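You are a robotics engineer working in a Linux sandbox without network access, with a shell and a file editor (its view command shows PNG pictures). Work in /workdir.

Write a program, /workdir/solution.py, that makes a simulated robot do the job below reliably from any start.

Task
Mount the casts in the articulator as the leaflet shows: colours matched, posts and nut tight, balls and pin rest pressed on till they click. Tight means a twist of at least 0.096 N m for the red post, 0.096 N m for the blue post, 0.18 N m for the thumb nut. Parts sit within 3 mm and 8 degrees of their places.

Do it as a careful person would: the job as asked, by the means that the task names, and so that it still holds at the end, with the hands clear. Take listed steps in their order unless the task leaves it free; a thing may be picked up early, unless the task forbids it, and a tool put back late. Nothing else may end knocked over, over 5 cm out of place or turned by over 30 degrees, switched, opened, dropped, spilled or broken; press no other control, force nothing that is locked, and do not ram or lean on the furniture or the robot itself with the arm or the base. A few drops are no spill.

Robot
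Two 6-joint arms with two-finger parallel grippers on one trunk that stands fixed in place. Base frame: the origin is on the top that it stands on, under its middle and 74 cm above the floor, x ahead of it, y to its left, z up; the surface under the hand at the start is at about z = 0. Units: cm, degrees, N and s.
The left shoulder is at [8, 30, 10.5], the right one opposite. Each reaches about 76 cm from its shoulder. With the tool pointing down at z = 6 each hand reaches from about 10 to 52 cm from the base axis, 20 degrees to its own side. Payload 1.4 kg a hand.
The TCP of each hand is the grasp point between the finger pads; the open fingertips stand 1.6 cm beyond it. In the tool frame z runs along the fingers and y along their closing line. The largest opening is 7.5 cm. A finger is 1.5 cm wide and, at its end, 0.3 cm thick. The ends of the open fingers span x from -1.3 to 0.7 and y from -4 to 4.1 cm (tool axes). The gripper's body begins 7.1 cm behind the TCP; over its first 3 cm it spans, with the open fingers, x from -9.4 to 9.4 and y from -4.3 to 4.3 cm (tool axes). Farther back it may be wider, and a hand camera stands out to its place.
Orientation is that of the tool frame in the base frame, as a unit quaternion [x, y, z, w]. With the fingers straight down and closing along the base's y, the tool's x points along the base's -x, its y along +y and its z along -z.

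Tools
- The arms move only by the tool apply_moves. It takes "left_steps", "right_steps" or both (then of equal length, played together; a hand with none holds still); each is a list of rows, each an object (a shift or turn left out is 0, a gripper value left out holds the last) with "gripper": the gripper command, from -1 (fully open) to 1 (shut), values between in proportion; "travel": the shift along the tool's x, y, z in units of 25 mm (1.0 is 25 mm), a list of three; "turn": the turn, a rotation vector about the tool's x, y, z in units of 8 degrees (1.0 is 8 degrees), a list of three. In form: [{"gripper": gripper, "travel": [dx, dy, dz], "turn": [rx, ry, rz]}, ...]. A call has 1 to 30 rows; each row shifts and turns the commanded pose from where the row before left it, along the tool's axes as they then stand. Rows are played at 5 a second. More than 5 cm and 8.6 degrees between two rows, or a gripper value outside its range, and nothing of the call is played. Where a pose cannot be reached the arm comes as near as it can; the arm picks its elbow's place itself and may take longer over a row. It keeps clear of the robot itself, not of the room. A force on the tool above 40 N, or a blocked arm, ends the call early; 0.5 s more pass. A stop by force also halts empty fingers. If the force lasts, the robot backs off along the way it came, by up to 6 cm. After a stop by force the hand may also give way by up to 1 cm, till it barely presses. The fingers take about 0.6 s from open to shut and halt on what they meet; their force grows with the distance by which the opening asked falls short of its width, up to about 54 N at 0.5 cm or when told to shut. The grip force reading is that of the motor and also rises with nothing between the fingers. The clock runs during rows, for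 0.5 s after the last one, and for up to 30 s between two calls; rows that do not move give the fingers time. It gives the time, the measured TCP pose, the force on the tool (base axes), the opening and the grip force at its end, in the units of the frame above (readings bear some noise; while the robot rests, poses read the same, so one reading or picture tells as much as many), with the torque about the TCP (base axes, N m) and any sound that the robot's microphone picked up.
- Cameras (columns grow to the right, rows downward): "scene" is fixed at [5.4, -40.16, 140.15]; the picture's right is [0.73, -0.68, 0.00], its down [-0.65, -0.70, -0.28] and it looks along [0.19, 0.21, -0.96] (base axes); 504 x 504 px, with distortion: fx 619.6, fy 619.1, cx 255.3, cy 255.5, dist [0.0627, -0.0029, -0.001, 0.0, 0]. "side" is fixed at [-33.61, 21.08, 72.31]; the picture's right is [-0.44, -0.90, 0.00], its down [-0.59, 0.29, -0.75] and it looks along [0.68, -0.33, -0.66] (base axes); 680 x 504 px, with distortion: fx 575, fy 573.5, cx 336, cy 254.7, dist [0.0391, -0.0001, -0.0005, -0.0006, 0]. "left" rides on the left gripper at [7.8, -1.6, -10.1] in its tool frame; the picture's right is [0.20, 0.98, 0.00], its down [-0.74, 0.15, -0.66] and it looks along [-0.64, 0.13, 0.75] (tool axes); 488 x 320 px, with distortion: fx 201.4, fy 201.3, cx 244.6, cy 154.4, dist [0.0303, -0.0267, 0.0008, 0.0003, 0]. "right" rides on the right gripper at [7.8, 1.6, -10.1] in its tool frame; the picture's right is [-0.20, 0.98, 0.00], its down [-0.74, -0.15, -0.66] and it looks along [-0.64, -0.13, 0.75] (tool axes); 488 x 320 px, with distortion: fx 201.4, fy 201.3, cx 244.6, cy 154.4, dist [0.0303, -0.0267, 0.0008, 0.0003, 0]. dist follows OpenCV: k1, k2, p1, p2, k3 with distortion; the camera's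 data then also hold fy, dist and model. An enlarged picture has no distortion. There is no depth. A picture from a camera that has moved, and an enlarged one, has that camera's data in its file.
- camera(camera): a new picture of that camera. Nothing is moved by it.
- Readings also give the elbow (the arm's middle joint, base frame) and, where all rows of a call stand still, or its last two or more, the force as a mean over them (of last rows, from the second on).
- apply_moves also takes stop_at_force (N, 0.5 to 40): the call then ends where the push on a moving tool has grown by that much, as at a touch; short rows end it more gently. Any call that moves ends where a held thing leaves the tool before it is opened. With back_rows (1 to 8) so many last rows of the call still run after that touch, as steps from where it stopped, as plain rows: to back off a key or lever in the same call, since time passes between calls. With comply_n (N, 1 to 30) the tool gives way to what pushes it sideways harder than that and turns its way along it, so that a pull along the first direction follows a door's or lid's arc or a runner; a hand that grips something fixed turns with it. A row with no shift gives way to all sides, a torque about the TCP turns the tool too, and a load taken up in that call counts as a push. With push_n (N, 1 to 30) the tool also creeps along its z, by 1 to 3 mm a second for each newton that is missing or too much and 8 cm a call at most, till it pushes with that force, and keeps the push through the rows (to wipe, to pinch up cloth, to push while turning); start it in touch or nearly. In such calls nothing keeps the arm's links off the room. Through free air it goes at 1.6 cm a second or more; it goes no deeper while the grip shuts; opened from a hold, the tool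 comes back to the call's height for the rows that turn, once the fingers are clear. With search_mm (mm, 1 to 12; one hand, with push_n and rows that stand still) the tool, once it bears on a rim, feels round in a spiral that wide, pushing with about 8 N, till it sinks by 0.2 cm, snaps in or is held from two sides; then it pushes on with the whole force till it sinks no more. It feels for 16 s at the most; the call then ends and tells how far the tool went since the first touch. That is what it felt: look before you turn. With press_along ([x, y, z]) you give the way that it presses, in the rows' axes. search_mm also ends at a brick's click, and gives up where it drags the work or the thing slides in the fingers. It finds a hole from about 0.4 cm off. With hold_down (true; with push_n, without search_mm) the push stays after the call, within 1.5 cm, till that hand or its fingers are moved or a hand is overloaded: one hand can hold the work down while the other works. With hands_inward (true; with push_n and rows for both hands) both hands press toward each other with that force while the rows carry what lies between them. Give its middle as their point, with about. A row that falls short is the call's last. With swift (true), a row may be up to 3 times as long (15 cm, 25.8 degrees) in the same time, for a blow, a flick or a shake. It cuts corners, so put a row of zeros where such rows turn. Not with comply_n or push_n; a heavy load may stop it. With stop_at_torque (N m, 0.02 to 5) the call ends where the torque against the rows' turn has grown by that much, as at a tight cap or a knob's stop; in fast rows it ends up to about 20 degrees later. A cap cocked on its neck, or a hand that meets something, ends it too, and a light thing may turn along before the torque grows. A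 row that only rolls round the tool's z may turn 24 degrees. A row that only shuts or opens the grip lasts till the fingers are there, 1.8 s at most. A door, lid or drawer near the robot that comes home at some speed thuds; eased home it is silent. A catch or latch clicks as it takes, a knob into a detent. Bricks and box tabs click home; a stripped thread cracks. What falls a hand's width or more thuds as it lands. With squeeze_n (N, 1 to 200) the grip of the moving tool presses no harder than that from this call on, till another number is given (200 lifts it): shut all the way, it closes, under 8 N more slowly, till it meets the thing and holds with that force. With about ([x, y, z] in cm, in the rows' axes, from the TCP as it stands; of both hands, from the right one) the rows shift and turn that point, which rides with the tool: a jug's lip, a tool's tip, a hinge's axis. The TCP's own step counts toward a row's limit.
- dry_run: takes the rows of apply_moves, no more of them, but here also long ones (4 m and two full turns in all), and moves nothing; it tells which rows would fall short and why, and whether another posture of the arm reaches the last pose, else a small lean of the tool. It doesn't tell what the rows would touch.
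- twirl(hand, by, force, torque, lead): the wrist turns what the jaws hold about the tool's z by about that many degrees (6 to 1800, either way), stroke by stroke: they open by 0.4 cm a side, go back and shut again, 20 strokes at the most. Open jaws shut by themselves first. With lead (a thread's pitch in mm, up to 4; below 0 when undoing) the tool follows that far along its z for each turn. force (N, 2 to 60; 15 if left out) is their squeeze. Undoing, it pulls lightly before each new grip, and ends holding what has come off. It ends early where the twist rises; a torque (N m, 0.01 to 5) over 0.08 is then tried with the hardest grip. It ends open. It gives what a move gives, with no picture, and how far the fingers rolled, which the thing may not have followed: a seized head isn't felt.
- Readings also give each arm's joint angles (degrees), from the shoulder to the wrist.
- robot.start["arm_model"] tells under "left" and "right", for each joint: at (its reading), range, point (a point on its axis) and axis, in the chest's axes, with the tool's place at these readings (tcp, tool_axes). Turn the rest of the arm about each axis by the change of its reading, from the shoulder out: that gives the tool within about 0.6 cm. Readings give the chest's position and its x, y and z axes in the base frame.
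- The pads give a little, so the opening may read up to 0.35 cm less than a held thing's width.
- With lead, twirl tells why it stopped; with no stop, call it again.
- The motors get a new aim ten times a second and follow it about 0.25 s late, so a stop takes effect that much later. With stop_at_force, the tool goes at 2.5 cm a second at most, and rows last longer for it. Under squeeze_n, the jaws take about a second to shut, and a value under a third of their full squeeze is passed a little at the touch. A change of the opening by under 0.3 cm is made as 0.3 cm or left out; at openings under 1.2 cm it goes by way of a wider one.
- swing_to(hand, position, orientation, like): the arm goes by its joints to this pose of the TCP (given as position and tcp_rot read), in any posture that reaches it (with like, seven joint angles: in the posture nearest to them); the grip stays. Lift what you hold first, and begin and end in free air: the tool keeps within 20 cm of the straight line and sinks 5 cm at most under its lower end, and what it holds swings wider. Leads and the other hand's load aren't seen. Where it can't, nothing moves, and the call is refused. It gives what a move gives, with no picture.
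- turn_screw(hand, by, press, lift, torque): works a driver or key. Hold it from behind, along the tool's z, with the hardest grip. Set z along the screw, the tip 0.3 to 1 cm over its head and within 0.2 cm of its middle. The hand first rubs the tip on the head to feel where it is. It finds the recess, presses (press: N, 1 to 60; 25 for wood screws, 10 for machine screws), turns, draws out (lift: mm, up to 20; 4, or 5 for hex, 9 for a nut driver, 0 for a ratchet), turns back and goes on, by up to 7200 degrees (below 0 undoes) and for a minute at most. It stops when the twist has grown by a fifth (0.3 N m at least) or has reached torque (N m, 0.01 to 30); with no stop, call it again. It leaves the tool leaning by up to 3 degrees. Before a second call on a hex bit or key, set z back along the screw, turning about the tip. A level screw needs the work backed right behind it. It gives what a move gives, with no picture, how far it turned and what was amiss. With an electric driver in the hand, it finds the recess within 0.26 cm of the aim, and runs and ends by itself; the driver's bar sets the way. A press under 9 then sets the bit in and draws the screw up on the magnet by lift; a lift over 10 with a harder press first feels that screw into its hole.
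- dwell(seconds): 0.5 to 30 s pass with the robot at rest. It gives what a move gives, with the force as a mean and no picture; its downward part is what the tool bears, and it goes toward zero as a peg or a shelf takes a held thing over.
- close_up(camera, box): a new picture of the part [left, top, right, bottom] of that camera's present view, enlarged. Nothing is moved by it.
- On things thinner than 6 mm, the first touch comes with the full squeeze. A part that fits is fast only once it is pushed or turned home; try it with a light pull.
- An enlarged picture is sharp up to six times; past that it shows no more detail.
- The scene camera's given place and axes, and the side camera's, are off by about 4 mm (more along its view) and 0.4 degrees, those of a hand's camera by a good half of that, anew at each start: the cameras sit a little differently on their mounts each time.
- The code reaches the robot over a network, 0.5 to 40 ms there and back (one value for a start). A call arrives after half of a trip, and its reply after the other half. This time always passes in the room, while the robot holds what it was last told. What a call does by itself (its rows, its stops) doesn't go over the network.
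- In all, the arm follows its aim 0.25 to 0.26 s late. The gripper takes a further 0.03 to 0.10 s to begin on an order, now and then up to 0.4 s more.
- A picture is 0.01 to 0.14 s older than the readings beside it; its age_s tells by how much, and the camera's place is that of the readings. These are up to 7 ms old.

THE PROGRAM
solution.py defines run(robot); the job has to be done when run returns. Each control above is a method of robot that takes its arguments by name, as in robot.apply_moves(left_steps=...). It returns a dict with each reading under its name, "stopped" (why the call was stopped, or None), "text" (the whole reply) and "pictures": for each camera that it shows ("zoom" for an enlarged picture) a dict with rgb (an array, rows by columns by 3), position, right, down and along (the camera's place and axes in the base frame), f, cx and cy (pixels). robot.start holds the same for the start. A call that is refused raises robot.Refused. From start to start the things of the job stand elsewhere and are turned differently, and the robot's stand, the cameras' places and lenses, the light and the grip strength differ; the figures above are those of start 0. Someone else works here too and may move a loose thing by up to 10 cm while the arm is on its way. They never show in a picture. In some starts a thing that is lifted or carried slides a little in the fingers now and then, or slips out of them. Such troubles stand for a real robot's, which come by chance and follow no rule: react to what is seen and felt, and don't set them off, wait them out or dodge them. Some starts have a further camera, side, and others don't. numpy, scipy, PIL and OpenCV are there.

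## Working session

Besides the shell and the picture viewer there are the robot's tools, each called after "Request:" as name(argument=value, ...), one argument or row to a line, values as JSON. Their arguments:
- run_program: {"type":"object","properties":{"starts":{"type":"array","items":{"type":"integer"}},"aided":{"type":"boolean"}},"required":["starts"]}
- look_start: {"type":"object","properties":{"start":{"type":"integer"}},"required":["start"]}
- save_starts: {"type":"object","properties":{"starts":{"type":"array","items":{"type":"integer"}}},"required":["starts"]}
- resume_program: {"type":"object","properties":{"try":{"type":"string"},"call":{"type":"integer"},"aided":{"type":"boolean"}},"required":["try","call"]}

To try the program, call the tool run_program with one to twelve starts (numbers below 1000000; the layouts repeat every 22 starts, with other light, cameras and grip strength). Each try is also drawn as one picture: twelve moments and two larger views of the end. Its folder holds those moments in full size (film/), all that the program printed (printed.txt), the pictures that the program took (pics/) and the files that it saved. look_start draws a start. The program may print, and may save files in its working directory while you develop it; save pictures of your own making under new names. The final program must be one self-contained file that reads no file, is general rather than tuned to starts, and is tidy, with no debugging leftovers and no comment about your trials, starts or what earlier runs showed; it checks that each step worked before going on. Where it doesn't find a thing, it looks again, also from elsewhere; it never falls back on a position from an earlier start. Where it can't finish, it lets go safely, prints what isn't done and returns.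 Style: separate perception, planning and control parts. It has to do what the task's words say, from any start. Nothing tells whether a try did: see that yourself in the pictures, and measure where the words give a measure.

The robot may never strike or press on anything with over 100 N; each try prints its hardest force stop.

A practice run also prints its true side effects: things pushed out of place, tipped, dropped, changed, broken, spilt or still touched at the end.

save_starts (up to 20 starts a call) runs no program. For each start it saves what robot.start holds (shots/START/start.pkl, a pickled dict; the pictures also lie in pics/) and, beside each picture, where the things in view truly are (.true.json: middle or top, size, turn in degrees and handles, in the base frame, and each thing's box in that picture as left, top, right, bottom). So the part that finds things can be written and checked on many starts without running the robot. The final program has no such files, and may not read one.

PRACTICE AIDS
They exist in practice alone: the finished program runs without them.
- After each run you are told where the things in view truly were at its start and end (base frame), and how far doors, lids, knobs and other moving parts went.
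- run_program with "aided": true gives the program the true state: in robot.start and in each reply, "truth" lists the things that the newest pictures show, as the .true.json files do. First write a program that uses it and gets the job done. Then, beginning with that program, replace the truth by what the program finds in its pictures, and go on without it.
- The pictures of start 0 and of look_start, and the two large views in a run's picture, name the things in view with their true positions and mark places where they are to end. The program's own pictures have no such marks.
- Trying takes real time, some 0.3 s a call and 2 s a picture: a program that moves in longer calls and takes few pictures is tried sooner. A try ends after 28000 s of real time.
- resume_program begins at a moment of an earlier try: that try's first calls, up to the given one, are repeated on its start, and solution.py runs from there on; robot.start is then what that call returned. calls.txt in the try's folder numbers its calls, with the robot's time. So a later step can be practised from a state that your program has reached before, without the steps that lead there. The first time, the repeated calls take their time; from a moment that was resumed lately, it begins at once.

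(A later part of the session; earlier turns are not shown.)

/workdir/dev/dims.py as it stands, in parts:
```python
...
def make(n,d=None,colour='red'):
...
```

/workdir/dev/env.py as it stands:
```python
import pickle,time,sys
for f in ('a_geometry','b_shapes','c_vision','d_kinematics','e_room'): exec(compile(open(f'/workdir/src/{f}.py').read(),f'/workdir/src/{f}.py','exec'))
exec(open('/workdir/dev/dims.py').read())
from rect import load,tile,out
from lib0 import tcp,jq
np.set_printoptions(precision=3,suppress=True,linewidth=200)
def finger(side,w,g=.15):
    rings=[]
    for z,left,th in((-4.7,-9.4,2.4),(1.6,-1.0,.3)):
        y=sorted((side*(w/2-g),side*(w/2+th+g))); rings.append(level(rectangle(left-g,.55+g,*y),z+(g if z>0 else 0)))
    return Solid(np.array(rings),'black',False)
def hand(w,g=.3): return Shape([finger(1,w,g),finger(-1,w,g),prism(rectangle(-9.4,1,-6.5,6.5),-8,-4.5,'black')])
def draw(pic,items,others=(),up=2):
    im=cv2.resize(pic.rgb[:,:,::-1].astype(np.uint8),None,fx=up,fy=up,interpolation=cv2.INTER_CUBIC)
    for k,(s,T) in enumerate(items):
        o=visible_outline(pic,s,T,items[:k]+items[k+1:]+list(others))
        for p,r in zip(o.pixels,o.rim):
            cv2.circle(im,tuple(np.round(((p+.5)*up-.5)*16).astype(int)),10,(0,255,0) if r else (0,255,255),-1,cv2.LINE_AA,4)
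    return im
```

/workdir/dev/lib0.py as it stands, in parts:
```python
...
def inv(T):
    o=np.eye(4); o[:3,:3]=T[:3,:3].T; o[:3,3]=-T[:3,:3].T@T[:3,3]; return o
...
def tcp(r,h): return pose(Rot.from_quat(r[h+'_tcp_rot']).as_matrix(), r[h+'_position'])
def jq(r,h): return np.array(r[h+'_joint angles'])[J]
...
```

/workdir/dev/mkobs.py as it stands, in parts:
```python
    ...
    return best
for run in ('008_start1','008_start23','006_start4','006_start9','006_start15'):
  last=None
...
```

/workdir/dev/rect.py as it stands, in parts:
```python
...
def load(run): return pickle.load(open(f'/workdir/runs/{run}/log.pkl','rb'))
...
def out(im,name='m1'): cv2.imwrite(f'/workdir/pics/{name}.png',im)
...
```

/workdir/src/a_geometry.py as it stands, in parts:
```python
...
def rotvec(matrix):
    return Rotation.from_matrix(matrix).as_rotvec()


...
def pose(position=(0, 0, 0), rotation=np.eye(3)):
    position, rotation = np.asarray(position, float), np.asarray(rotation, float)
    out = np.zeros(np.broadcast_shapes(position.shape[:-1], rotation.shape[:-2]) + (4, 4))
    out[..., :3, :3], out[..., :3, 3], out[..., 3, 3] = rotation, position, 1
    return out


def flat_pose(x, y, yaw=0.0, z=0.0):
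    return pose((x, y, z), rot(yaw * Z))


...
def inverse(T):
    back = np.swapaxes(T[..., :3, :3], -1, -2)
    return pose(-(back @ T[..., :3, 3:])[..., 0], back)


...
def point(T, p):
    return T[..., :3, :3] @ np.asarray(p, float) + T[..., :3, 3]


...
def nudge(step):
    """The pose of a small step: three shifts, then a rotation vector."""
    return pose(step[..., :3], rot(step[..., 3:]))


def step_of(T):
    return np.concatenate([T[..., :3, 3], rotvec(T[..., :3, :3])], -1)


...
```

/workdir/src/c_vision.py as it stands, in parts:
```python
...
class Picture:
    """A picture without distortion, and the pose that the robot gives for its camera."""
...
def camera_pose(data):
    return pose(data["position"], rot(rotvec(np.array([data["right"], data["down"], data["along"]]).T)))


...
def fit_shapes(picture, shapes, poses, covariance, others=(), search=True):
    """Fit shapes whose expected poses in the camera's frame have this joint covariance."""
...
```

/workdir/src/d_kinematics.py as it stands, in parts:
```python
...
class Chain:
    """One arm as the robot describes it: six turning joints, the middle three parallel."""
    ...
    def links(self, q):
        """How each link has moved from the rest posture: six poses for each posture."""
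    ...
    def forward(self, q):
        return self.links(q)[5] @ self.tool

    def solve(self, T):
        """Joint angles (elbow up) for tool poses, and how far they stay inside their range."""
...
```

```bash
cd /workdir/dev && cat > t6.py <<'E'
exec(open('env.py').read())
from scipy.optimize import least_squares
obs=pickle.load(open('obs.pkl','rb'))
st=pickle.load(open('/workdir/shots/1/start.pkl','rb'))
CH={h:Chain(st['arm_model'][h],np.array(st['chest position'])) for h in('left','right')}
SH={n:make(n) for n in D}
data=[]
for o in obs:
    if o['cam'] in('left','right') and 'W' in o and o['n'] in('base','arm','lower','upper','wax','beam','green','orange') and o['m']>.65:
        pic=Picture(o['pic'])
        f=fit_shapes(pic,[SH[o['n']]],[o['T']],np.diag([.1]*3+[1*DEG]*3)**2,[(hand(7.5),o['H'])],search=False)[0]
        Tr=tcp(o['read'],o['cam']); 
        data.append(dict(run=o['run'],h=o['cam'],n=o['n'],T=f.pose,I=f.information,W=o['W'],Tr=Tr,M=inverse(Tr)@pic.read_pose,q=jq(o['read'],o['cam'])*DEG))
pickle.dump(data,open('cal1.pkl','wb'))
for d in data[::6]:
    q,_=CH[d['h']].solve(d['Tr']); print(d['n'],((q-d['q'])/DEG).round(2),step_of(inverse(data[0]['M'])@d['M']).round(3), np.sqrt(np.diag(np.linalg.inv(d['I'])))*np.r_[1,1,1,57,57,57])
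print(st['arm_model']['left'])
E
python3 t6.py
```

```text
base [ 0.01 -0.11  0.2  -0.08  0.04  0.07] [0. 0. 0. 0. 0. 0.] [0.021 0.02  0.057 0.415 0.789 0.202]
base [ 0.02  0.01  0.03 -0.03  0.17  0.11] [ 0.083  0.113 -0.017 -0.001 -0.001 -0.   ] [0.037 0.033 0.039 0.234 0.361 0.286]
arm [-0.03  0.03 -0.11  0.08  0.04 -0.08] [-0.029  0.23   0.195 -0.001 -0.001 -0.002] [0.111 0.139 0.23  1.295 0.967 0.703]
green [-0.09 -0.    0.04 -0.04 -0.02 -0.03] [ 3.22   0.591  0.601 -0.002 -0.267  0.308] [0.015 0.023 0.036 0.386 0.425 0.547]
lower [ 0.02 -0.   -0.13  0.07 -0.03 -0.14] [ 3.184  0.431  0.572 -0.001 -0.268  0.309] [0.027 0.029 0.077 0.669 0.616 0.444]
upper [-0.03 -0.03  0.02 -0.12  0.04 -0.03] [ 3.154  0.472  0.548  0.    -0.268  0.308] [0.031 0.07  0.043 0.308 0.321 0.451]
orange [-0.01 -0.09  0.06  0.03  0.07  0.07] [ 3.172  0.57   0.609  0.001 -0.267  0.308] [0.009 0.011 0.035 0.576 0.531 0.662]
base [-0.01 -0.06  0.03  0.02  0.01  0.04] [-0.072  0.008 -0.017  0.    -0.001 -0.001] [0.138 0.14  0.176 0.713 1.055 0.542]
arm [-0.05 -0.07  0.03 -0.   -0.04 -0.03] [-0.017  0.013 -0.011  0.     0.    -0.   ] [0.033 0.061 0.123 1.105 0.589 0.321]
base [-0.04  0.05 -0.08  0.    0.03 -0.05] [ 3.117  0.615  0.627 -0.    -0.267  0.309] [0.021 0.012 0.05  0.381 0.759 0.154]
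green [-0.03 -0.01  0.04 -0.03 -0.02 -0.13] [ 3.237  0.576  0.599 -0.001 -0.27   0.308] [0.01  0.02  0.036 0.423 0.499 0.487]
lower [-0.05  0.12 -0.16  0.2  -0.07  0.01] [ 3.085  0.451  0.489 -0.004 -0.268  0.307] [0.028 0.04  0.056 1.094 0.539 0.675]
upper [-0.    0.05 -0.05  0.18  0.04  0.13] [ 3.032  0.498  0.471 -0.002 -0.267  0.307] [0.03  0.045 0.045 0.552 0.447 0.368]
orange [ 0.06  0.04 -0.03  0.01  0.06  0.1 ] [ 3.165  0.572  0.639 -0.002 -0.268  0.308] [0.022 0.009 0.041 0.382 0.393 0.871]
{'at': [0.4, 25.81, 0.0, 73.13, 82.16, 90.04, 0.51], 'range': [[-148.0, 173.0], [-88.0, 118.0], [0.0, 0.0], [2.0, 175.0], [-88.0, 88.0], [2.0, 178.0], [-118.0, 118.0]], 'point': [[6.0, 30.0, -4.09], [8.0, 29.98, 0.0], [8.0, 29.98, 0.0], [19.5, 29.9, 23.77], [44.63, 29.73, 25.89], [48.44, 29.7, 18.42], [44.42, 29.73, 14.96]], 'axis': [[0.0, 0.0, -1.0], [0.007, 1.0, 0.0], [0.0, 0.0, 0.0], [0.007, 1.0, 0.0], [0.007, 1.0, 0.0], [0.9998, -0.007, -0.0191], [0.0191, -0.0009, 0.9998]], 'slides': [False, False, False, False, False, False, False], 'tcp': [39.77, 29.74, 1.95], 'tool_axes': [[-0.9998, -0.0019, 0.0191], [-0.0019, 1.0, 0.0009], [-0.0191, 0.0009, -0.9998]]}
```

```bash
cd /workdir/dev && cat > t7.py <<'E'
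exec(open('env.py').read())
L=load('008_start1')
st=pickle.load(open('/workdir/shots/1/start.pkl','rb'))
CH={h:Chain(st['arm_model'][h],np.array(st['chest position'])) for h in('left','right')}
for e in L[:40]:
    h=e['cam'];Tr=tcp(e['read'],h); C=camera_pose(e['pic']); M=inverse(Tr)@C; F=CH[h].forward(jq(e['read'],h)*DEG); M2=inverse(F)@C
    print(e['tag'][:8].ljust(8),e['read']['time_s'],e['read'][h+'_position'],np.round(e['pic']['position'],3),M[:3,3].round(2),(rotvec(M[:3,:3])/DEG).round(2),M2[:3,3].round(2),(rotvec(M2[:3,:3])/DEG).round(2))
print({k:v for k,v in L[0]['pic'].items() if k!='rgb'}); print({k:v for k,v in L[1]['pic'].items() if k!='rgb'}); print(L[1]['read'])
E
python3 t7.py
```

```text
articula 5.1 [29.62, -3.79, 11.5] [21.68  2.06 19.8 ] [  7.96  -1.6  -10.01] [-34.32 -27.9   74.73] [  8.    -1.62 -10.01] [-34.35 -27.84  74.7 ]
full     5.1 [29.62, -3.79, 11.5] [21.68  2.06 19.8 ] [  7.96  -1.6  -10.01] [-34.32 -27.9   74.73] [  8.    -1.62 -10.01] [-34.35 -27.84  74.7 ]
basedeta 5.1 [29.62, -3.79, 11.5] [21.68  2.06 19.8 ] [  7.96  -1.6  -10.01] [-34.32 -27.9   74.73] [  8.    -1.62 -10.01] [-34.35 -27.84  74.7 ]
articula 8.7 [30.63, -1.14, 8.62] [27.48  9.88 14.68] [  8.02  -1.71 -10.04] [-34.45 -27.97  74.73] [  8.    -1.71 -10.07] [-34.44 -27.85  74.71]
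full     8.7 [30.63, -1.14, 8.62] [27.48  9.88 14.68] [  8.02  -1.71 -10.04] [-34.45 -27.97  74.73] [  8.    -1.71 -10.07] [-34.44 -27.85  74.71]
basedeta 8.7 [30.63, -1.14, 8.62] [27.48  9.88 14.68] [  8.02  -1.71 -10.04] [-34.45 -27.97  74.73] [  8.    -1.71 -10.07] [-34.44 -27.85  74.71]
articula 15.2 [31.59, 2.47, 9.14] [25.48 -3.07 18.89] [  7.77  -1.5  -10.02] [-34.48 -27.97  74.68] [  7.72  -1.47 -10.03] [-34.42 -28.01  74.62]
full     15.2 [31.59, 2.47, 9.14] [25.48 -3.07 18.89] [  7.77  -1.5  -10.02] [-34.48 -27.97  74.68] [  7.72  -1.47 -10.03] [-34.42 -28.01  74.62]
basedeta 15.2 [31.59, 2.47, 9.14] [25.48 -3.07 18.89] [  7.77  -1.5  -10.02] [-34.48 -27.97  74.68] [  7.72  -1.47 -10.03] [-34.42 -28.01  74.62]
articula 18.0 [32.84, 5.88, 9.38] [24.62  6.69 19.2 ] [  7.79  -1.46 -10.09] [-34.4  -27.94  74.73] [  7.82  -1.46 -10.09] [-34.38 -28.03  74.71]
full     18.0 [32.84, 5.88, 9.38] [24.62  6.69 19.2 ] [  7.79  -1.46 -10.09] [-34.4  -27.94  74.73] [  7.82  -1.46 -10.09] [-34.38 -28.03  74.71]
basedeta 18.0 [32.84, 5.88, 9.38] [24.62  6.69 19.2 ] [  7.79  -1.46 -10.09] [-34.4  -27.94  74.73] [  7.82  -1.46 -10.09] [-34.38 -28.03  74.71]
articula 23.6 [32.22, -0.66, 8.22] [31.07 10.64 14.43] [  7.99  -1.69 -10.04] [-34.38 -27.92  74.69] [  7.99  -1.71 -10.09] [-34.42 -27.83  74.69]
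full     23.6 [32.22, -0.66, 8.22] [31.07 10.64 14.43] [  7.99  -1.69 -10.04] [-34.38 -27.92  74.69] [  7.99  -1.71 -10.09] [-34.42 -27.83  74.69]
basedeta 23.6 [32.22, -0.66, 8.22] [31.07 10.64 14.43] [  7.99  -1.69 -10.04] [-34.38 -27.92  74.69] [  7.99  -1.71 -10.09] [-34.42 -27.83  74.69]
articula 28.4 [33.17, 4.05, 10.29] [22.44  9.25 15.32] [  7.9   -1.49 -10.14] [-34.4  -27.92  74.7 ] [  7.88  -1.47 -10.13] [-34.47 -28.03  74.68]
full     28.4 [33.17, 4.05, 10.29] [22.44  9.25 15.32] [  7.9   -1.49 -10.14] [-34.4  -27.92  74.7 ] [  7.88  -1.47 -10.13] [-34.47 -28.03  74.68]
basedeta 28.4 [33.17, 4.05, 10.29] [22.44  9.25 15.32] [  7.9   -1.49 -10.14] [-34.4  -27.92  74.7 ] [  7.88  -1.47 -10.13] [-34.47 -28.03  74.68]
articula 30.9 [30.67, 0.28, 7.35] [19.47  6.16  9.94] [  7.91  -1.5  -10.1 ] [-34.31 -27.99  74.75] [  7.92  -1.51 -10.07] [-34.47 -27.88  74.7 ]
full     30.9 [30.67, 0.28, 7.35] [19.47  6.16  9.94] [  7.91  -1.5  -10.1 ] [-34.31 -27.99  74.75] [  7.92  -1.51 -10.07] [-34.47 -27.88  74.7 ]
basedeta 30.9 [30.67, 0.28, 7.35] [19.47  6.16  9.94] [  7.91  -1.5  -10.1 ] [-34.31 -27.99  74.75] [  7.92  -1.51 -10.07] [-34.47 -27.88  74.7 ]
articula 36.5 [32.59, 0.64, 8.42] [26.64 -6.15 17.4 ] [  7.75  -1.47 -10.  ] [-34.34 -28.01  74.66] [ 7.76 -1.46 -9.96] [-34.48 -27.95  74.69]
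full     36.5 [32.59, 0.64, 8.42] [26.64 -6.15 17.4 ] [  7.75  -1.47 -10.  ] [-34.34 -28.01  74.66] [ 7.76 -1.46 -9.96] [-34.48 -27.95  74.69]
basedeta 36.5 [32.59, 0.64, 8.42] [26.64 -6.15 17.4 ] [  7.75  -1.47 -10.  ] [-34.34 -28.01  74.66] [ 7.76 -1.46 -9.96] [-34.48 -27.95  74.69]
cross be 39.5 [28.25, 21.17, 7.92] [28.59 10.23 14.33] [ 7.72 -1.52 -9.95] [-34.38 -28.03  74.62] [ 7.7  -1.56 -9.93] [-34.41 -27.93  74.63]
full     39.5 [28.25, 21.17, 7.92] [28.59 10.23 14.33] [ 7.72 -1.52 -9.95] [-34.38 -28.03  74.62] [ 7.7  -1.56 -9.93] [-34.41 -27.93  74.63]
cross be 43.7 [23.75, 23.05, 10.47] [11.71 20.3  13.91] [  7.82  -1.44 -10.06] [-34.4  -27.91  74.74] [  7.84  -1.44 -10.08] [-34.38 -27.95  74.71]
full     43.7 [23.75, 23.05, 10.47] [11.71 20.3  13.91] [  7.82  -1.44 -10.06] [-34.4  -27.91  74.74] [  7.84  -1.44 -10.08] [-34.38 -27.95  74.71]
cross be 46.6 [26.71, 23.09, 10.29] [17.73 17.23 17.27] [  7.81  -1.45 -10.03] [-34.5  -27.92  74.69] [  7.82  -1.42 -10.03] [-34.4  -28.    74.75]
full     46.6 [26.71, 23.09, 10.29] [17.73 17.23 17.27] [  7.81  -1.45 -10.03] [-34.5  -27.92  74.69] [  7.82  -1.42 -10.03] [-34.4  -28.    74.75]
upper ar 51.5 [47.76, 23.22, 9.43] [39.47 19.75 18.52] [  7.82  -1.44 -10.01] [-34.43 -28.01  74.64] [  7.83  -1.41 -10.03] [-34.41 -27.92  74.65]
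full     51.5 [47.76, 23.22, 9.43] [39.47 19.75 18.52] [  7.82  -1.44 -10.01] [-34.43 -28.01  74.64] [  7.83  -1.41 -10.03] [-34.41 -27.92  74.65]
upper ar 56.9 [38.87, 23.24, 8.61] [35.37 34.28 14.42] [  7.91  -1.75 -10.11] [-34.23 -27.85  74.71] [  7.94  -1.76 -10.08] [-34.33 -27.89  74.72]
full     56.9 [38.87, 23.24, 8.61] [35.37 34.28 14.42] [  7.91  -1.75 -10.11] [-34.23 -27.85  74.71] [  7.94  -1.76 -10.08] [-34.33 -27.89  74.72]
upper ar 65.4 [45.37, 27.55, 7.16] [44.93 23.12 19.06] [  7.66  -1.56 -10.01] [-34.3  -28.03  74.65] [  7.64  -1.58 -10.03] [-34.32 -28.08  74.68]
full     65.4 [45.37, 27.55, 7.16] [44.93 23.12 19.06] [  7.66  -1.56 -10.01] [-34.3  -28.03  74.65] [  7.64  -1.58 -10.03] [-34.32 -28.08  74.68]
upper ar 68.2 [42.36, 23.33, 10.56] [40.83 15.79 20.65] [  7.63  -1.53 -10.02] [-34.26 -28.04  74.67] [  7.63  -1.56 -10.05] [-34.31 -28.02  74.62]
full     68.2 [42.36, 23.33, 10.56] [40.83 15.79 20.65] [  7.63  -1.53 -10.02] [-34.26 -28.04  74.67] [  7.63  -1.56 -10.05] [-34.31 -28.02  74.62]
blue pos 74.6 [17.56, 18.31, 14.61] [11.32 26.71 22.15] [ 8.01 -1.55 -9.99] [-34.46 -27.96  74.7 ] [  7.98  -1.57 -10.04] [-34.45 -27.97  74.69]
full     74.6 [17.56, 18.31, 14.61] [11.32 26.71 22.15] [ 8.01 -1.55 -9.99] [-34.46 -27.96  74.7 ] [  7.98  -1.57 -10.04] [-34.45 -27.97  74.69]
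{'position': array([21.68,  2.06, 19.8 ]), 'right': array([0.738, 0.615, 0.279]), 'down': array([ 0.248, -0.631,  0.735]), 'along': array([ 0.628, -0.473, -0.618]), 'f': 249.0, 'cx': 227.1, 'cy': 197.4, 'age_s': 0.033}
{'position': array([21.68,  2.06, 19.8 ]), 'right': array([0.738, 0.615, 0.279]), 'down': array([ 0.248, -0.631,  0.735]), 'along': array([ 0.628, -0.473, -0.618]), 'f': 201.4, 'cx': 244.6, 'cy': 154.4, 'fy': 201.3, 'dist': array([ 0.03 , -0.027,  0.001,  0.   ,  0.   ]), 'model': 'radial', 'age_s': 0.019}
{'stopped': None, 'time_s': 5.1, 'left_position': [29.62, -3.79, 11.5], 'left_tcp_rot': [0.517, 0.841, 0.107, 0.119], 'left_contact_force': [0.3, -0.2, 1.0], 'left_mean force': [0.84, -1.3, 1.48], 'left_wrist_torque': [-0.01, 0.02, -0.03], 'left_grip_width': 7.49, 'left_gripper_force': 0.0, 'left_joint angles': [62.2, 37.4, 0.0, 58.2, 78.7, 107.5, -1.9], 'left_elbow': [14.4, 13.99, 31.51], 'right_position': [39.69, -29.66, 12.61], 'right_tcp_rot': [-0.01, 1.0, 0.004, -0.018], 'right_contact_force': [0.3, 0.4, -0.3], 'right_mean force': [0.08, -0.16, 0.13], 'right_wrist_torque': [-0.02, 0.0, 0.02], 'right_grip_width': 7.49, 'right_gripper_force': 0.1, 'right_joint angles': [0.4, 26.6, 0.0, 71.7, 83.7, 89.5, -0.8], 'right_elbow': [19.8, -29.9, 34.09], 'chest position': [0.0, -0.01, 10.49], 'chest axes': [[1.0, 0.0, 0.0], [0.0, 1.0, 0.0], [0.0, 0.0, 1.0]], 'truth': [{'name': 'articulator base', 'centre': [32.7, -0.8, 1.4], 'size': [14.8, 16.3, 2.7], 'yaw': 96.0, 'tilt': 0, 'foot_top_z': [0.0, 2.7]}, {'name': 'cross beam', 'centre': [28.2, 21.1, 0.5], 'size': [13.6, 2.2, 1.0], 'yaw': -78.0, 'tilt': 0, 'foot_top_z': [0.0, 1.0]}, {'name': 'green mounting plate', 'centre': [17.2, -18.0, 0.8], 'size': [5.6, 5.6, 1.6], 'yaw': -128.0, 'tilt': 0, 'foot_top_z': [0.0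, 1.6]}, {'name': 'lower cast', 'centre': [38.6, -48.4, 1.9], 'size': [6.7, 5.7, 3.7], 'yaw': 138.0, 'tilt': 0, 'foot_top_z': [0.0, 3.7]}, {'name': 'wax bite', 'centre': [50.6, -42.9, 0.5], 'size': [6.7, 5.3, 1.0], 'yaw': 151.0, 'tilt': 0, 'foot_top_z': [0.0, 1.1]}, {'name': 'upper cast', 'centre': [44.1, -28.0, 2.2], 'size': [6.7, 5.7, 4.3], 'yaw': -92.0, 'tilt': 0, 'foot_top_z': [0.0, 4.3]}, {'name': 'orange mounting plate', 'centre': [33.4, -38.1, 1.5], 'size': [5.6, 5.6, 3.0], 'yaw': -140.0, 'tilt': 0, 'foot_top_z': [0.0, 3.0]}, {'name': 'upper arm', 'centre': [46.5, 21.9, 0.8], 'size': [13.6, 15.0, 1.6], 'yaw': -41.0, 'tilt': 0, 'foot_top_z': [0.0, 1.6]}, {'name': 'incisal pin', 'centre': [15.8, 11.7, 7.0], 'size': [1.4, 1.4, 11.6], 'yaw': -108.0, 'tilt': 2, 'foot_top_z': [1.2, 12.8]}, {'name': 'red post', 'centre': [19.1, 21.5, 5.2], 'size': [1.8, 1.8, 8.8], 'yaw': -108.0, 'tilt': 0, 'foot_top_z': [0.8, 9.6]}, {'name': 'red hinge ball', 'centre': [36.5, -22.6, 0.9], 'size': [1.8, 1.8, 2.6], 'yaw': -3.0, 'tilt': 90, 'foot_top_z': [0.0, 1.8]}, {'name': 'blue post', 'centre': [17.4, 16.5, 5.2], 'size': [1.8, 1.8, 8.8], 'yaw': -108.0, 'tilt': 0, 'foot_top_z': [0.8, 9.6]}, {'name': 'blue hinge ball', 'centre': [22.1, 42.6, 0.9], 'size': [1.8, 1.8, 2.6], 'yaw': 128.0, 'tilt': 90, 'foot_top_z': [0.0, 1.8]}, {'name': 'pin rest', 'centre': [45.5, 7.5, 0.6], 'size': [3.0, 3.0, 1.2], 'yaw': -103.0, 'tilt': 0, 'foot_top_z': [0.0, 1.2]}, {'name': 'thumb nut', 'centre': [41.1, -20.3, 0.8], 'size': [2.8, 2.8, 1.6], 'yaw': -77.0, 'tilt': 0, 'foot_top_z': [0.0, 1.6]}, {'name': 'leaflet', 'centre': [58.4, -11.0, 13.3], 'size': [42.0, 19.3, 26.5], 'yaw': -90.0, 'tilt': 0, 'foot_top_z': [0.0, 26.5]}]}
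```

```bash
cd /workdir/dev && cat > t8.py <<'E'
exec(open('env.py').read())
from scipy.optimize import least_squares
st=pickle.load(open('/workdir/shots/1/start.pkl','rb'))
CH={h:Chain(st['arm_model'][h],np.array(st['chest position'])) for h in('left','right')}
data=pickle.load(open('cal1.pkl','rb'))
def torques(c,q):
    L=c.links(q); com=[(c.points[1]+c.points[2])/2,(c.points[2]+c.points[3])/2,c.points[4],c.wrist+(-0,0,0),point(c.tool,(-3,0,-9))]
    m=[1.47,.98,.47,.4,.9]; P=[point(L[k+1],com[k]) for k in range(5)]; tau=np.zeros(6); mom=np.zeros((6,3))
    for j in range(6):
        a=L[j][:3,:3]@c.axes[j]; p=point(L[j],c.points[j])
        for k in range(5):
            if k+1>=j: mom[j]+=np.cross(P[k]-p,-9.81*m[k]*Z)/100
        tau[j]=mom[j]@a
    return tau
for run in('008_start1','008_start23'):
  for h in('left','right'):
    d=[x for x in data if x['run']==run and x['h']==h]; c=CH[h]
    A=np.vstack([np.c_[np.eye(3),x['Tr'][:3,:3].T] for x in d]); b=np.concatenate([x['M'][:3,3] for x in d])
    s=np.linalg.lstsq(A,b,rcond=None)[0]; print(run,h,len(d),'mount',s,np.std(A@s-b))
    M=pose(s[:3],Rotation.from_matrix([x['M'][:3,:3] for x in d]).mean().as_matrix())
    names=sorted({x['n'] for x in d})
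    for x in d: x['q']=c.solve(x['Tr'])[0]; x['tau']=torques(c,x['q']); w,V=np.linalg.eigh(x['I']); x['S']=(V*np.sqrt(w.clip(0))).T
    def res(p,use,raw=False):
        dq,B,dm,sag,gain=p[:6]*DEG,p[6:12]*U,p[12:18]*U,p[18:24]*DEG,p[24:30]*.01; out=[]
        for x in d:
            k=30+3*names.index(x['n']); W=x['W']@flat_pose(p[k],p[k+1],p[k+2]*DEG)
            Bp=pose(c.foot)@nudge(B)@pose(-c.foot)
            Tt=Bp@c.forward(x['q']+dq+sag*x['tau']+gain*(x['q']-c.rest))
            e=step_of(inverse(x['T'])@inverse(Tt@M@nudge(dm))@W); out.append(e if raw else x['S']@e)
        if raw: return np.array(out)
        sd=np.r_[[5]*6,np.array([1,1,1,2,2,2])*use[0],[.15]*3,[.25]*3,np.array([1,.5,.5,1,1,1])*use[1],np.ones(6)*3*use[2],[.04,.04,.3]*len(names)]+1e-4
        return np.r_[np.concatenate(out),p/sd]
    U=np.r_[1,1,1,DEG,DEG,DEG]
    for use in((0,0,0),(1,0,0),(0,1,0),(0,0,1),(1,1,0),(1,1,1)):
        r=least_squares(res,np.zeros(30+3*len(names)),args=(use,),loss='soft_l1',f_scale=2,max_nfev=15); p=r.x
        print(use,'cost %.0f'%r.cost,'dq',p[:6].round(1),'B',p[6:12].round(1),'m',p[12:18].round(2),'sag',p[18:24].round(2),'g',p[24:30].round(1),np.median(np.abs(res(p,use,True)),0)/U)
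E
time python3 t8.py
```

```text
008_start1 left 14 mount [  7.816  -1.616 -10.053  -0.058   0.15   -0.061] 0.019416674630577526
(0, 0, 0) cost 231 dq [ 1.6 -0.3  0.6 -0.8  3.7 -2.1] B [ 0. -0. -0.  0. -0.  0.] m [-0.04  0.19  0.02  0.12 -0.01 -0.09] sag [ 0. -0.  0.  0. -0. -0.] g [-0. -0.  0. -0.  0.  0.] [0.051 0.11  0.093 0.54  0.826 0.282]
(1, 0, 0) cost 235 dq [ 0.5 -0.1  0.2 -0.1  3.1 -1.2] B [ 0.3 -0.3 -0.3  0.  -0.3 -0.5] m [ 0.01  0.28 -0.1  -0.13 -0.29  1.15] sag [ 0. -0.  0. -0.  0. -0.] g [-0. -0.  0.  0. -0. -0.] [0.059 0.087 0.085 0.719 0.776 0.313]
(0, 1, 0) cost 1170 dq [-0.1  0.1 -0.  -0.2  0.6 -0.3] B [ 0. -0. -0.  0.  0. -0.] m [ 0.23  0.22  0.09 -0.11 -0.07  0.31] sag [0.   0.   0.   0.12 0.05 0.01] g [ 0. -0.  0. -0. -0. -0.] [0.082 0.088 0.154 3.309 2.33  2.316]
(0, 0, 1) cost 196 dq [ 1.6  0.  -0.4 -0.2  3.6 -1.4] B [-0. -0. -0.  0. -0. -0.] m [ 0.15  0.1   0.16  0.17 -0.54  0.5 ] sag [-0.  0.  0.  0. -0. -0.] g [-0.3 -0.1  0.6  0.2 -0.4  0.5] [0.048 0.121 0.075 0.673 0.854 0.272]
(1, 1, 0) cost 267 dq [ 0.5 -0.   0.1 -0.1  3.4 -1.2] B [ 0.1 -0.4 -0.2  0.1 -0.2 -0.5] m [ 0.03  0.2  -0.05 -0.17 -0.39  1.05] sag [-0.    0.01 -0.04  0.07  0.14  0.  ] g [-0.  0.  0. -0.  0.  0.] [0.045 0.114 0.094 0.594 0.872 0.265]
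(1, 1, 1) cost 1242 dq [-0.   0.  -0.  -0.1  0.4 -0.2] B [ 0.2  0.1 -0.1  0.1  0.   0. ] m [ 0.26  0.25  0.09 -0.11 -0.02  0.21] sag [-0.   -0.   -0.02  0.02  0.04  0.01] g [-0.  -0.   0.1 -0.  -0.  -0.1] [0.082 0.099 0.181 3.498 2.446 2.458]
008_start1 right 23 mount [  7.812   1.622 -10.051   0.085   0.036  -0.15 ] 0.01837372516062533
(0, 0, 0) cost 4726 dq [-0.3 -0.3 -0.5 -0.6 -0.1  0.2] B [-0. -0. -0.  0.  0. -0.] m [ 0.5  -0.17 -0.22  0.04  0.16  0.2 ] sag [-0.  0.  0.  0.  0.  0.] g [ 0.  0.  0. -0. -0.  0.] [0.255 0.272 0.197 2.402 1.827 4.39 ]
(1, 0, 0) cost 4454 dq [-0.1 -0.3 -0.7 -0.6 -0.1  0.1] B [-0.4 -0.3 -0.  -0.  -0.2 -0.1] m [ 0.49 -0.36 -0.14  0.12  0.13  0.1 ] sag [-0. -0. -0. -0.  0.  0.] g [ 0.  0. -0.  0. -0.  0.] [0.267 0.268 0.301 2.275 1.602 4.744]
(0, 1, 0) cost 3317 dq [-0.3  0.   0.  -0.5 -0.2  0.4] B [ 0.  0. -0.  0.  0. -0.] m [ 0.52  0.01 -0.5  -0.08  0.07  0.41] sag [-0.    0.05 -0.15 -0.12  0.3   0.01] g [-0.  0. -0. -0. -0.  0.] [0.166 0.089 0.217 2.231 1.941 3.976]
(0, 0, 1) cost 5025 dq [-0.4 -0.2 -0.4 -0.5  0.   0.1] B [-0.  0. -0. -0. -0.  0.] m [ 0.48 -0.27 -0.09  0.1   0.15  0.12] sag [ 0. -0.  0.  0.  0.  0.] g [ 0.5  0.1 -0.2  0.2 -0.1  0.1] [0.281 0.225 0.443 2.457 2.077 4.492]
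(1, 1, 0) cost 2019 dq [-0.1 -0.  -0.1 -0.8 -0.5  1.1] B [-1.1 -0.4 -0.7 -0.2 -0.2 -0.1] m [ 0.48 -0.14 -0.68 -0.18 -0.27  1.03] sag [-0.    0.02 -0.3   0.39 -0.   -0.01] g [-0.  0.  0. -0.  0. -0.] [0.152 0.134 0.075 1.975 0.838 2.761]
(1, 1, 1) cost 2757 dq [ 0.   0.  -0.1 -0.3 -0.2  0.2] B [-0.9 -0.4 -0.3 -0.   0.   0. ] m [ 0.5  -0.27 -0.36  0.07  0.09  0.25] sag [-0.    0.01 -0.31  0.08  0.03 -0.  ] g [ 0.4 -0.   0.1 -0.  -0.1  0. ] [0.151 0.073 0.107 2.364 1.309 4.671]
008_start23 left 15 mount [  7.824  -1.624 -10.046  -0.123  -0.025  -0.043] 0.015492705916426923
(0, 0, 0) cost 269 dq [ 1.5  0.   0.3 -0.5  3.6 -1.1] B [ 0. -0. -0.  0. -0. -0.] m [ 0.09 -0.16 -0.46 -0.15 -0.2   0.93] sag [ 0. -0.  0.  0. -0.  0.] g [-0. -0.  0. -0.  0.  0.] [0.038 0.101 0.09  0.483 0.461 0.402]
(1, 0, 0) cost 165 dq [ 0.5  0.9 -0.3  0.2  3.9 -2. ] B [ 0.2 -0.7 -0.2  0.  -0.8 -0.5] m [ 0.13  0.06 -0.5   0.19 -0.29  0.01] sag [ 0. -0. -0.  0. -0.  0.] g [-0.  0.  0. -0.  0.  0.] [0.035 0.073 0.079 0.426 0.427 0.213]
(0, 1, 0) cost 219 dq [ 1.8  0.9  0.1 -0.1  3.8 -2.2] B [-0. -0.  0.  0. -0. -0.] m [ 0.06 -0.18 -0.45 -0.15 -0.06  0.02] sag [-0.   -0.03 -0.12  0.28 -0.53  0.09] g [-0.  0.  0. -0. -0.  0.] [0.042 0.091 0.088 0.541 0.504 0.243]
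(0, 0, 1) cost 220 dq [ 2.   0.7 -1.2  0.5  3.7 -1.9] B [-0. -0. -0.  0. -0. -0.] m [ 0.1  -0.16 -0.28  0.17 -0.2   0.06] sag [-0. -0.  0.  0.  0.  0.] g [-0.9  0.2  0.5 -0.5 -1.3  0.6] [0.022 0.08  0.101 0.806 0.56  0.216]
(1, 1, 0) cost 158 dq [ 0.8  0.9  1.   0.3  3.8 -2.3] B [ 0.2 -0.7 -0.2 -0.  -0.9 -0.1] m [ 0.06 -0.03 -0.48  0.05 -0.1  -0.12] sag [ 0.    0.   -0.24  0.37  0.07  1.82] g [-0.  0.  0. -0. -0.  0.] [0.032 0.059 0.062 0.474 0.421 0.213]
(1, 1, 1) cost 169 dq [ 0.6  0.2 -0.   0.8  3.9 -1.4] B [-0.  -0.7 -0.6  0.3 -0.5 -0.6] m [ 0.23 -0.04 -0.38  0.13 -0.52  0.43] sag [ 0.    0.01 -0.19  0.49  0.27  0.13] g [-0.7  0.5  0.1 -0.3 -0.5  0. ] [0.04  0.063 0.084 0.458 0.502 0.349]
008_start23 right 28 mount [  7.816   1.62  -10.053  -0.02    0.079  -0.124] 0.017338571995163716
(0, 0, 0) cost 1617 dq [-1.3  0.1 -0.2 -3.4 -1.5  2.6] B [-0. -0. -0. -0. -0. -0.] m [ 0.6  -0.29 -0.5  -0.59 -1.06  1.95] sag [-0.  0. -0. -0.  0.  0.] g [ 0.  0. -0.  0.  0. -0.] [0.084 0.09  0.102 0.727 0.678 0.457]
(1, 0, 0) cost 1101 dq [-0.2  0.5 -0.8 -2.9 -1.4  3. ] B [-1.5 -0.5 -0.4 -0.1 -0.5 -0.2] m [ 0.59 -0.09 -0.51 -0.25 -1.32  2.3 ] sag [ 0. -0.  0.  0. -0. -0.] g [-0. -0.  0. -0.  0. -0.] [0.09  0.099 0.1   0.626 0.554 0.285]
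(0, 1, 0) cost 3745 dq [-0.4  0.1  0.  -0.5 -0.3  0.4] B [-0. -0. -0. -0. -0.  0.] m [ 0.77  0.   -0.48 -0.11  0.13  0.4 ] sag [ 0.    0.03 -0.12 -0.22  0.38  0.01] g [ 0.  0.  0.  0. -0.  0.] [0.155 0.104 0.284 1.909 2.339 3.837]
(0, 0, 1) cost 3997 dq [-0.3 -0.2 -0.3 -0.6 -0.2  0.3] B [-0.  0. -0. -0. -0.  0.] m [ 0.78 -0.08 -0.4  -0.01  0.12  0.32] sag [ 0.  0.  0.  0.  0. -0.] g [ 1.   0.1 -0.1  0.2 -0.3  0.1] [0.135 0.126 0.262 1.923 2.435 4.241]
(1, 1, 0) cost 7104 dq [-0.1  0.  -0.1 -0.2 -0.1  0.1] B [-0.5 -0.2 -0.3 -0.   0.1 -0.1] m [ 0.73 -0.28 -0.19  0.1   0.21  0.13] sag [-0.   -0.01 -0.28  0.01  0.04  0.  ] g [ 0.  0. -0.  0. -0.  0.] [0.325 0.298 0.135 1.861 2.227 4.409]
(1, 1, 1) cost 3420 dq [ 0.   0.  -0.1 -0.3 -0.3  0.3] B [-0.9 -0.4 -0.4 -0.1  0.   0. ] m [ 0.77 -0.25 -0.34  0.06  0.16  0.25] sag [-0.    0.01 -0.3   0.04  0.09  0.  ] g [ 0.4 -0.   0.1 -0.  -0.1  0. ] [0.144 0.132 0.146 1.851 1.974 4.684]
real	1m21.630s
user	1m24.482s
sys	0m0.233s
```

```bash
cd /workdir/dev && cat > t8.py <<'E'
exec(open('env.py').read())
st=pickle.load(open('/workdir/shots/1/start.pkl','rb'))
CH={h:Chain(st['arm_model'][h],np.array(st['chest position'])) for h in('left','right')}
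data=pickle.load(open('cal1.pkl','rb'))
def torques(c,q):
    L=c.links(q); com=[(c.points[1]+c.points[2])/2,(c.points[2]+c.points[3])/2,c.points[4],c.wrist+(-0,0,0),point(c.tool,(-3,0,-9))]
    m=[1.47,.98,.47,.4,.9]; P=[point(L[k+1],com[k]) for k in range(5)]; tau=np.zeros((len(q),6))
    for j in range(6):
        a=L[j][:,:3,:3]@c.axes[j]; p=point(L[j],c.points[j])
        for k in range(5):
            if k+1>=j: tau[:,j]+=(np.cross(P[k]-p,-9.81*m[k]*Z)/100*a).sum(1)
    return tau
U=np.r_[1,1,1,DEG,DEG,DEG]
def gn(res,sd,it=8):
    p=np.zeros(len(sd)); idx=np.flatnonzero(sd>0)
    for _ in range(it):
        r=res(p); J=np.stack([(res(p+1e-3*sd[i]*np.eye(len(p))[i])-r)/1e-3 for i in idx],-1)
        n2=(r**2).sum(1); w=1/np.sqrt(1+n2/30); Jw=(J*w[:,None,None]).reshape(-1,len(idx)); rw=(r*w[:,None]).ravel()
        H=Jw.T@Jw+np.eye(len(idx)); p[idx]-=sd[idx]*np.linalg.solve(H,Jw.T@rw+p[idx]/sd[idx])
    r=res(p); s=np.zeros(len(p)); s[idx]=np.sqrt(np.diag(np.linalg.inv(H)))*sd[idx]
    return p,(30*np.log(1+(r**2).sum(1)/30)).sum()+((p[idx]/sd[idx])**2).sum()+np.linalg.slogdet(H)[1],s
for h in('left','right'):
  for run in('008_start1','008_start23'):
    d=[x for x in data if x['run']==run and x['h']==h]; c=CH[h]
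    M=pose((7.815,-1.62 if h=='left' else 1.62,-10.05),Rotation.from_matrix([x['M'][:3,:3] for x in d]).mean().as_matrix())
    names=sorted({x['n'] for x in d}); k=np.array([names.index(x['n']) for x in d])
    q=c.solve(np.array([x['Tr'] for x in d]))[0]; tau=torques(c,q); S=[]
    for x in d: w,V=np.linalg.eigh(x['I']); S.append((V*np.sqrt(w.clip(0))).T)
    S=np.array(S); W0=np.array([x['W'] for x in d]); Ti=inverse(np.array([x['T'] for x in d]))
    print(run,h,len(d))
    def res(p,raw=False):
        dq,B,dm,sag,gain=p[:6]*DEG,p[6:12]*U,p[12:18]*U,p[18:24]*DEG,p[24:30]*.01
        e=p[30:].reshape(-1,3)[k]; W=W0@nudge(np.c_[e[:,:2],np.zeros((len(k),3)),e[:,2]*DEG])
        Tt=pose(c.foot)@nudge(B)@pose(-c.foot)@c.forward(q+dq+sag*tau+gain*(q-c.rest))
        e=step_of(Ti@inverse(Tt@M@nudge(dm))@W)
        return e if raw else (S@e[...,None])[...,0]
    for use in((0,0,0,0),(1,0,0,0),(0,1,0,0),(0,0,1,0),(0,0,0,1),(1,1,0,0),(1,1,1,1)):
        sd=np.r_[[4]*6,np.array([1,1,1,2,2,2])*use[0],[.01+.5*use[3]]*3,[.25+use[3]]*3,np.array([1,.3,.3,1,1,1])*use[1],np.ones(6)*3*use[2],[.04,.04,.3]*len(names)]
        p,cost,s=gn(res,sd); f=lambda v,n=1:' '.join(f'{x:.{n}f}' for x in v) if np.abs(v).max()>0 else ''
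        print(use,'cost %.0f'%cost,'dq',f(p[:6]),'|B',f(p[6:12]),'|m',f(p[12:18],2),'|sag',f(p[18:24],2),'|g',f(p[24:30]),'|r',f(np.median(np.abs(res(p,True)),0)/U,2))
E
time python3 t8.py
```

```text
008_start1 left 14
(0, 0, 0, 0) cost 557 dq 1.5 -0.5 0.8 -1.0 3.7 -1.6 |B  |m -0.00 0.00 0.00 -0.30 -0.16 0.26 |sag  |g  |r 0.07 0.12 0.09 0.37 0.87 0.19
(1, 0, 0, 0) cost 474 dq 0.8 -0.8 0.1 0.1 3.8 -2.4 |B -0.0 -0.5 -0.3 0.3 0.2 -0.2 |m -0.00 0.01 -0.00 -0.40 -0.24 -0.12 |sag  |g  |r 0.07 0.09 0.11 0.48 1.26 0.18
(0, 1, 0, 0) cost 507 dq 1.5 0.8 0.1 -0.4 3.6 -2.0 |B  |m -0.00 0.00 0.01 -0.27 -0.01 -0.01 |sag 0.00 -0.07 -0.07 0.19 0.04 -0.94 |g  |r 0.05 0.10 0.09 0.64 1.13 0.19
(0, 0, 1, 0) cost 496 dq 1.6 0.4 -0.8 0.1 3.6 -2.2 |B  |m -0.00 0.01 0.01 -0.29 -0.05 -0.15 |sag  |g -0.5 0.0 0.9 0.6 -0.5 0.5 |r 0.04 0.09 0.06 0.60 1.11 0.31
(0, 0, 0, 1) cost 564 dq 1.5 -0.6 0.9 -1.1 3.7 -1.8 |B  |m -0.06 0.14 0.08 0.13 -0.04 0.28 |sag  |g  |r 0.05 0.12 0.10 0.55 0.64 0.30
(1, 1, 0, 0) cost 445 dq 0.7 0.1 1.4 0.3 3.7 -2.6 |B 0.1 -0.7 -0.3 0.1 -0.5 -0.2 |m 0.00 0.01 0.00 -0.30 -0.11 -0.23 |sag 0.00 -0.00 -0.33 0.68 0.73 1.19 |g  |r 0.05 0.08 0.07 0.42 1.02 0.20
(1, 1, 1, 1) cost 417 dq 0.7 -1.2 1.6 1.0 3.8 -2.3 |B 0.1 -0.7 -0.8 0.3 -0.5 -0.2 |m 0.01 0.43 -0.01 0.21 -0.34 -0.05 |sag 0.00 0.11 -0.42 0.74 -2.11 0.03 |g -0.2 -0.1 0.6 0.4 -2.7 0.4 |r 0.05 0.05 0.07 0.48 0.54 0.31
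008_start23 left 15
(0, 0, 0, 0) cost 763 dq 1.7 -0.7 0.9 -1.1 3.8 -1.8 |B  |m 0.00 -0.01 -0.03 1.07 0.05 0.37 |sag  |g  |r 0.08 0.12 0.19 0.68 0.99 0.39
(1, 0, 0, 0) cost 663 dq 0.9 -0.6 0.7 -0.5 3.9 -2.1 |B 0.0 -0.5 -0.1 0.5 -0.4 -0.2 |m 0.00 -0.00 -0.04 0.95 -0.02 0.06 |sag  |g  |r 0.06 0.08 0.18 0.77 0.48 0.39
(0, 1, 0, 0) cost 726 dq 1.6 0.1 0.5 -0.8 3.6 -2.1 |B  |m 0.00 -0.02 -0.03 1.07 0.08 0.25 |sag 0.00 -0.04 -0.06 0.33 0.00 -2.04 |g  |r 0.08 0.12 0.16 1.07 0.94 0.33
(0, 0, 1, 0) cost 622 dq 2.0 0.2 -0.8 0.1 3.7 -2.0 |B  |m 0.00 -0.02 -0.02 1.02 0.07 0.19 |sag  |g -1.1 0.6 0.5 -1.1 -2.0 0.9 |r 0.07 0.08 0.12 1.25 0.77 0.41
(0, 0, 0, 1) cost 644 dq 1.7 -0.2 0.4 -0.7 3.8 -1.6 |B  |m -0.03 -0.17 -0.37 0.14 0.17 0.47 |sag  |g  |r 0.05 0.09 0.12 0.50 0.44 0.28
(1, 1, 0, 0) cost 582 dq 0.8 1.9 -0.1 -0.6 3.8 -2.3 |B 0.1 -0.7 0.3 -0.4 -1.8 -0.2 |m 0.00 -0.02 -0.02 1.17 0.09 -0.05 |sag 0.00 -0.02 0.02 0.47 1.32 0.06 |g  |r 0.05 0.07 0.12 1.01 0.56 0.39
(1, 1, 1, 1) cost 404 dq 0.9 3.6 -2.5 1.4 3.8 -2.2 |B 0.0 -0.6 -0.8 0.3 -0.4 -0.2 |m 0.09 -0.02 -0.40 0.11 -0.23 -0.03 |sag 0.00 -0.36 0.15 -0.12 -1.08 -0.17 |g -0.7 5.7 0.1 -1.1 -1.9 0.1 |r 0.03 0.05 0.10 0.41 0.45 0.18
008_start1 right 23
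(0, 0, 0, 0) cost 3459 dq -1.4 -2.5 2.9 -3.8 -0.8 3.9 |B  |m -0.00 -0.01 -0.02 0.50 -0.12 0.31 |sag  |g  |r 0.31 0.24 0.44 0.88 0.49 0.30
(1, 0, 0, 0) cost 1512 dq -0.0 -0.3 0.6 -4.1 -1.2 5.3 |B -1.7 -0.7 0.4 -0.1 0.1 -0.0 |m -0.01 -0.01 -0.05 1.02 -0.26 0.28 |sag  |g  |r 0.07 0.08 0.11 0.65 0.44 0.63
(0, 1, 0, 0) cost 3010 dq -2.1 -7.1 6.1 -5.5 -2.2 4.1 |B  |m -0.00 -0.01 -0.02 0.95 -0.11 0.30 |sag 0.00 0.32 -0.15 0.30 3.51 -0.48 |g  |r 0.22 0.18 0.18 0.59 1.23 0.33
(0, 0, 1, 0) cost 2106 dq -1.1 -3.8 4.6 -4.6 -1.4 4.8 |B  |m -0.00 -0.01 -0.02 1.12 -0.27 0.32 |sag  |g 3.8 3.9 -0.5 -0.8 -1.0 -0.6 |r 0.12 0.07 0.15 0.63 0.75 0.71
(0, 0, 0, 1) cost 3140 dq -1.1 0.3 -0.1 -1.7 -0.2 3.0 |B  |m -0.34 -0.31 -0.92 -1.59 1.07 1.81 |sag  |g  |r 0.25 0.13 0.18 1.99 0.96 0.88
(1, 1, 0, 0) cost 1362 dq 0.1 0.6 0.4 -4.0 -1.1 5.8 |B -1.6 -0.8 0.4 -0.1 -0.9 0.0 |m -0.01 -0.02 -0.03 1.26 -0.42 0.26 |sag 0.00 0.03 -0.09 0.88 1.17 0.31 |g  |r 0.06 0.09 0.13 0.88 0.89 0.30
(1, 1, 1, 1) cost 1063 dq 0.1 3.0 0.1 -6.1 -1.1 5.4 |B -1.7 -0.8 1.3 0.0 -0.8 0.0 |m -0.02 -0.13 -0.50 0.07 -0.31 0.41 |sag 0.00 -0.15 0.30 1.02 0.30 1.58 |g -0.6 1.2 -0.2 3.2 -0.2 0.0 |r 0.06 0.06 0.10 0.60 0.62 0.41
008_start23 right 28
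(0, 0, 0, 0) cost 4438 dq -1.4 -2.9 3.5 -4.5 -1.0 4.6 |B  |m 0.00 -0.00 -0.02 0.34 0.55 0.22 |sag  |g  |r 0.34 0.33 0.48 0.54 0.56 0.42
(1, 0, 0, 0) cost 1806 dq -0.0 0.0 0.5 -4.2 -1.3 6.3 |B -1.7 -0.8 0.2 -0.2 -0.4 0.0 |m -0.00 -0.01 -0.07 0.79 0.35 -0.13 |sag  |g  |r 0.07 0.11 0.15 0.40 0.73 0.38
(0, 1, 0, 0) cost 3762 dq -2.1 -6.8 4.4 -4.5 -2.6 4.7 |B  |m 0.00 -0.01 -0.01 0.80 0.67 -0.10 |sag 0.00 0.31 -0.00 0.30 5.75 -0.14 |g  |r 0.27 0.27 0.21 0.67 1.58 0.50
(0, 0, 1, 0) cost 2576 dq -1.1 -4.0 5.1 -5.0 -1.4 5.8 |B  |m 0.00 -0.01 -0.02 0.83 0.43 -0.09 |sag  |g 4.0 2.5 -1.4 -1.0 -0.5 -0.3 |r 0.10 0.13 0.14 0.50 1.13 0.71
(0, 0, 0, 1) cost 4159 dq -1.1 0.1 0.1 -1.8 -0.2 3.2 |B  |m -0.09 -0.44 -0.84 -1.99 1.26 1.55 |sag  |g  |r 0.29 0.17 0.20 1.81 1.24 0.94
(1, 1, 0, 0) cost 1643 dq 0.0 0.9 -0.6 -4.0 -1.2 6.6 |B -1.6 -0.8 0.3 -0.1 -1.1 0.0 |m -0.00 -0.03 -0.04 0.93 0.28 -0.05 |sag 0.00 0.01 0.07 0.53 0.95 -1.13 |g  |r 0.06 0.11 0.14 0.72 0.97 0.34
(1, 1, 1, 1) cost 1356 dq 0.0 2.3 0.3 -5.6 -1.4 5.6 |B -1.8 -0.8 1.0 -0.1 -0.7 0.0 |m 0.13 -0.20 -0.54 -0.30 -0.06 0.38 |sag 0.00 -0.08 0.13 0.71 1.44 0.29 |g -0.7 -0.0 -0.2 2.4 1.8 -0.1 |r 0.07 0.06 0.12 0.56 0.48 0.33
real	0m4.003s
user	0m3.328s
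sys	0m0.101s
```

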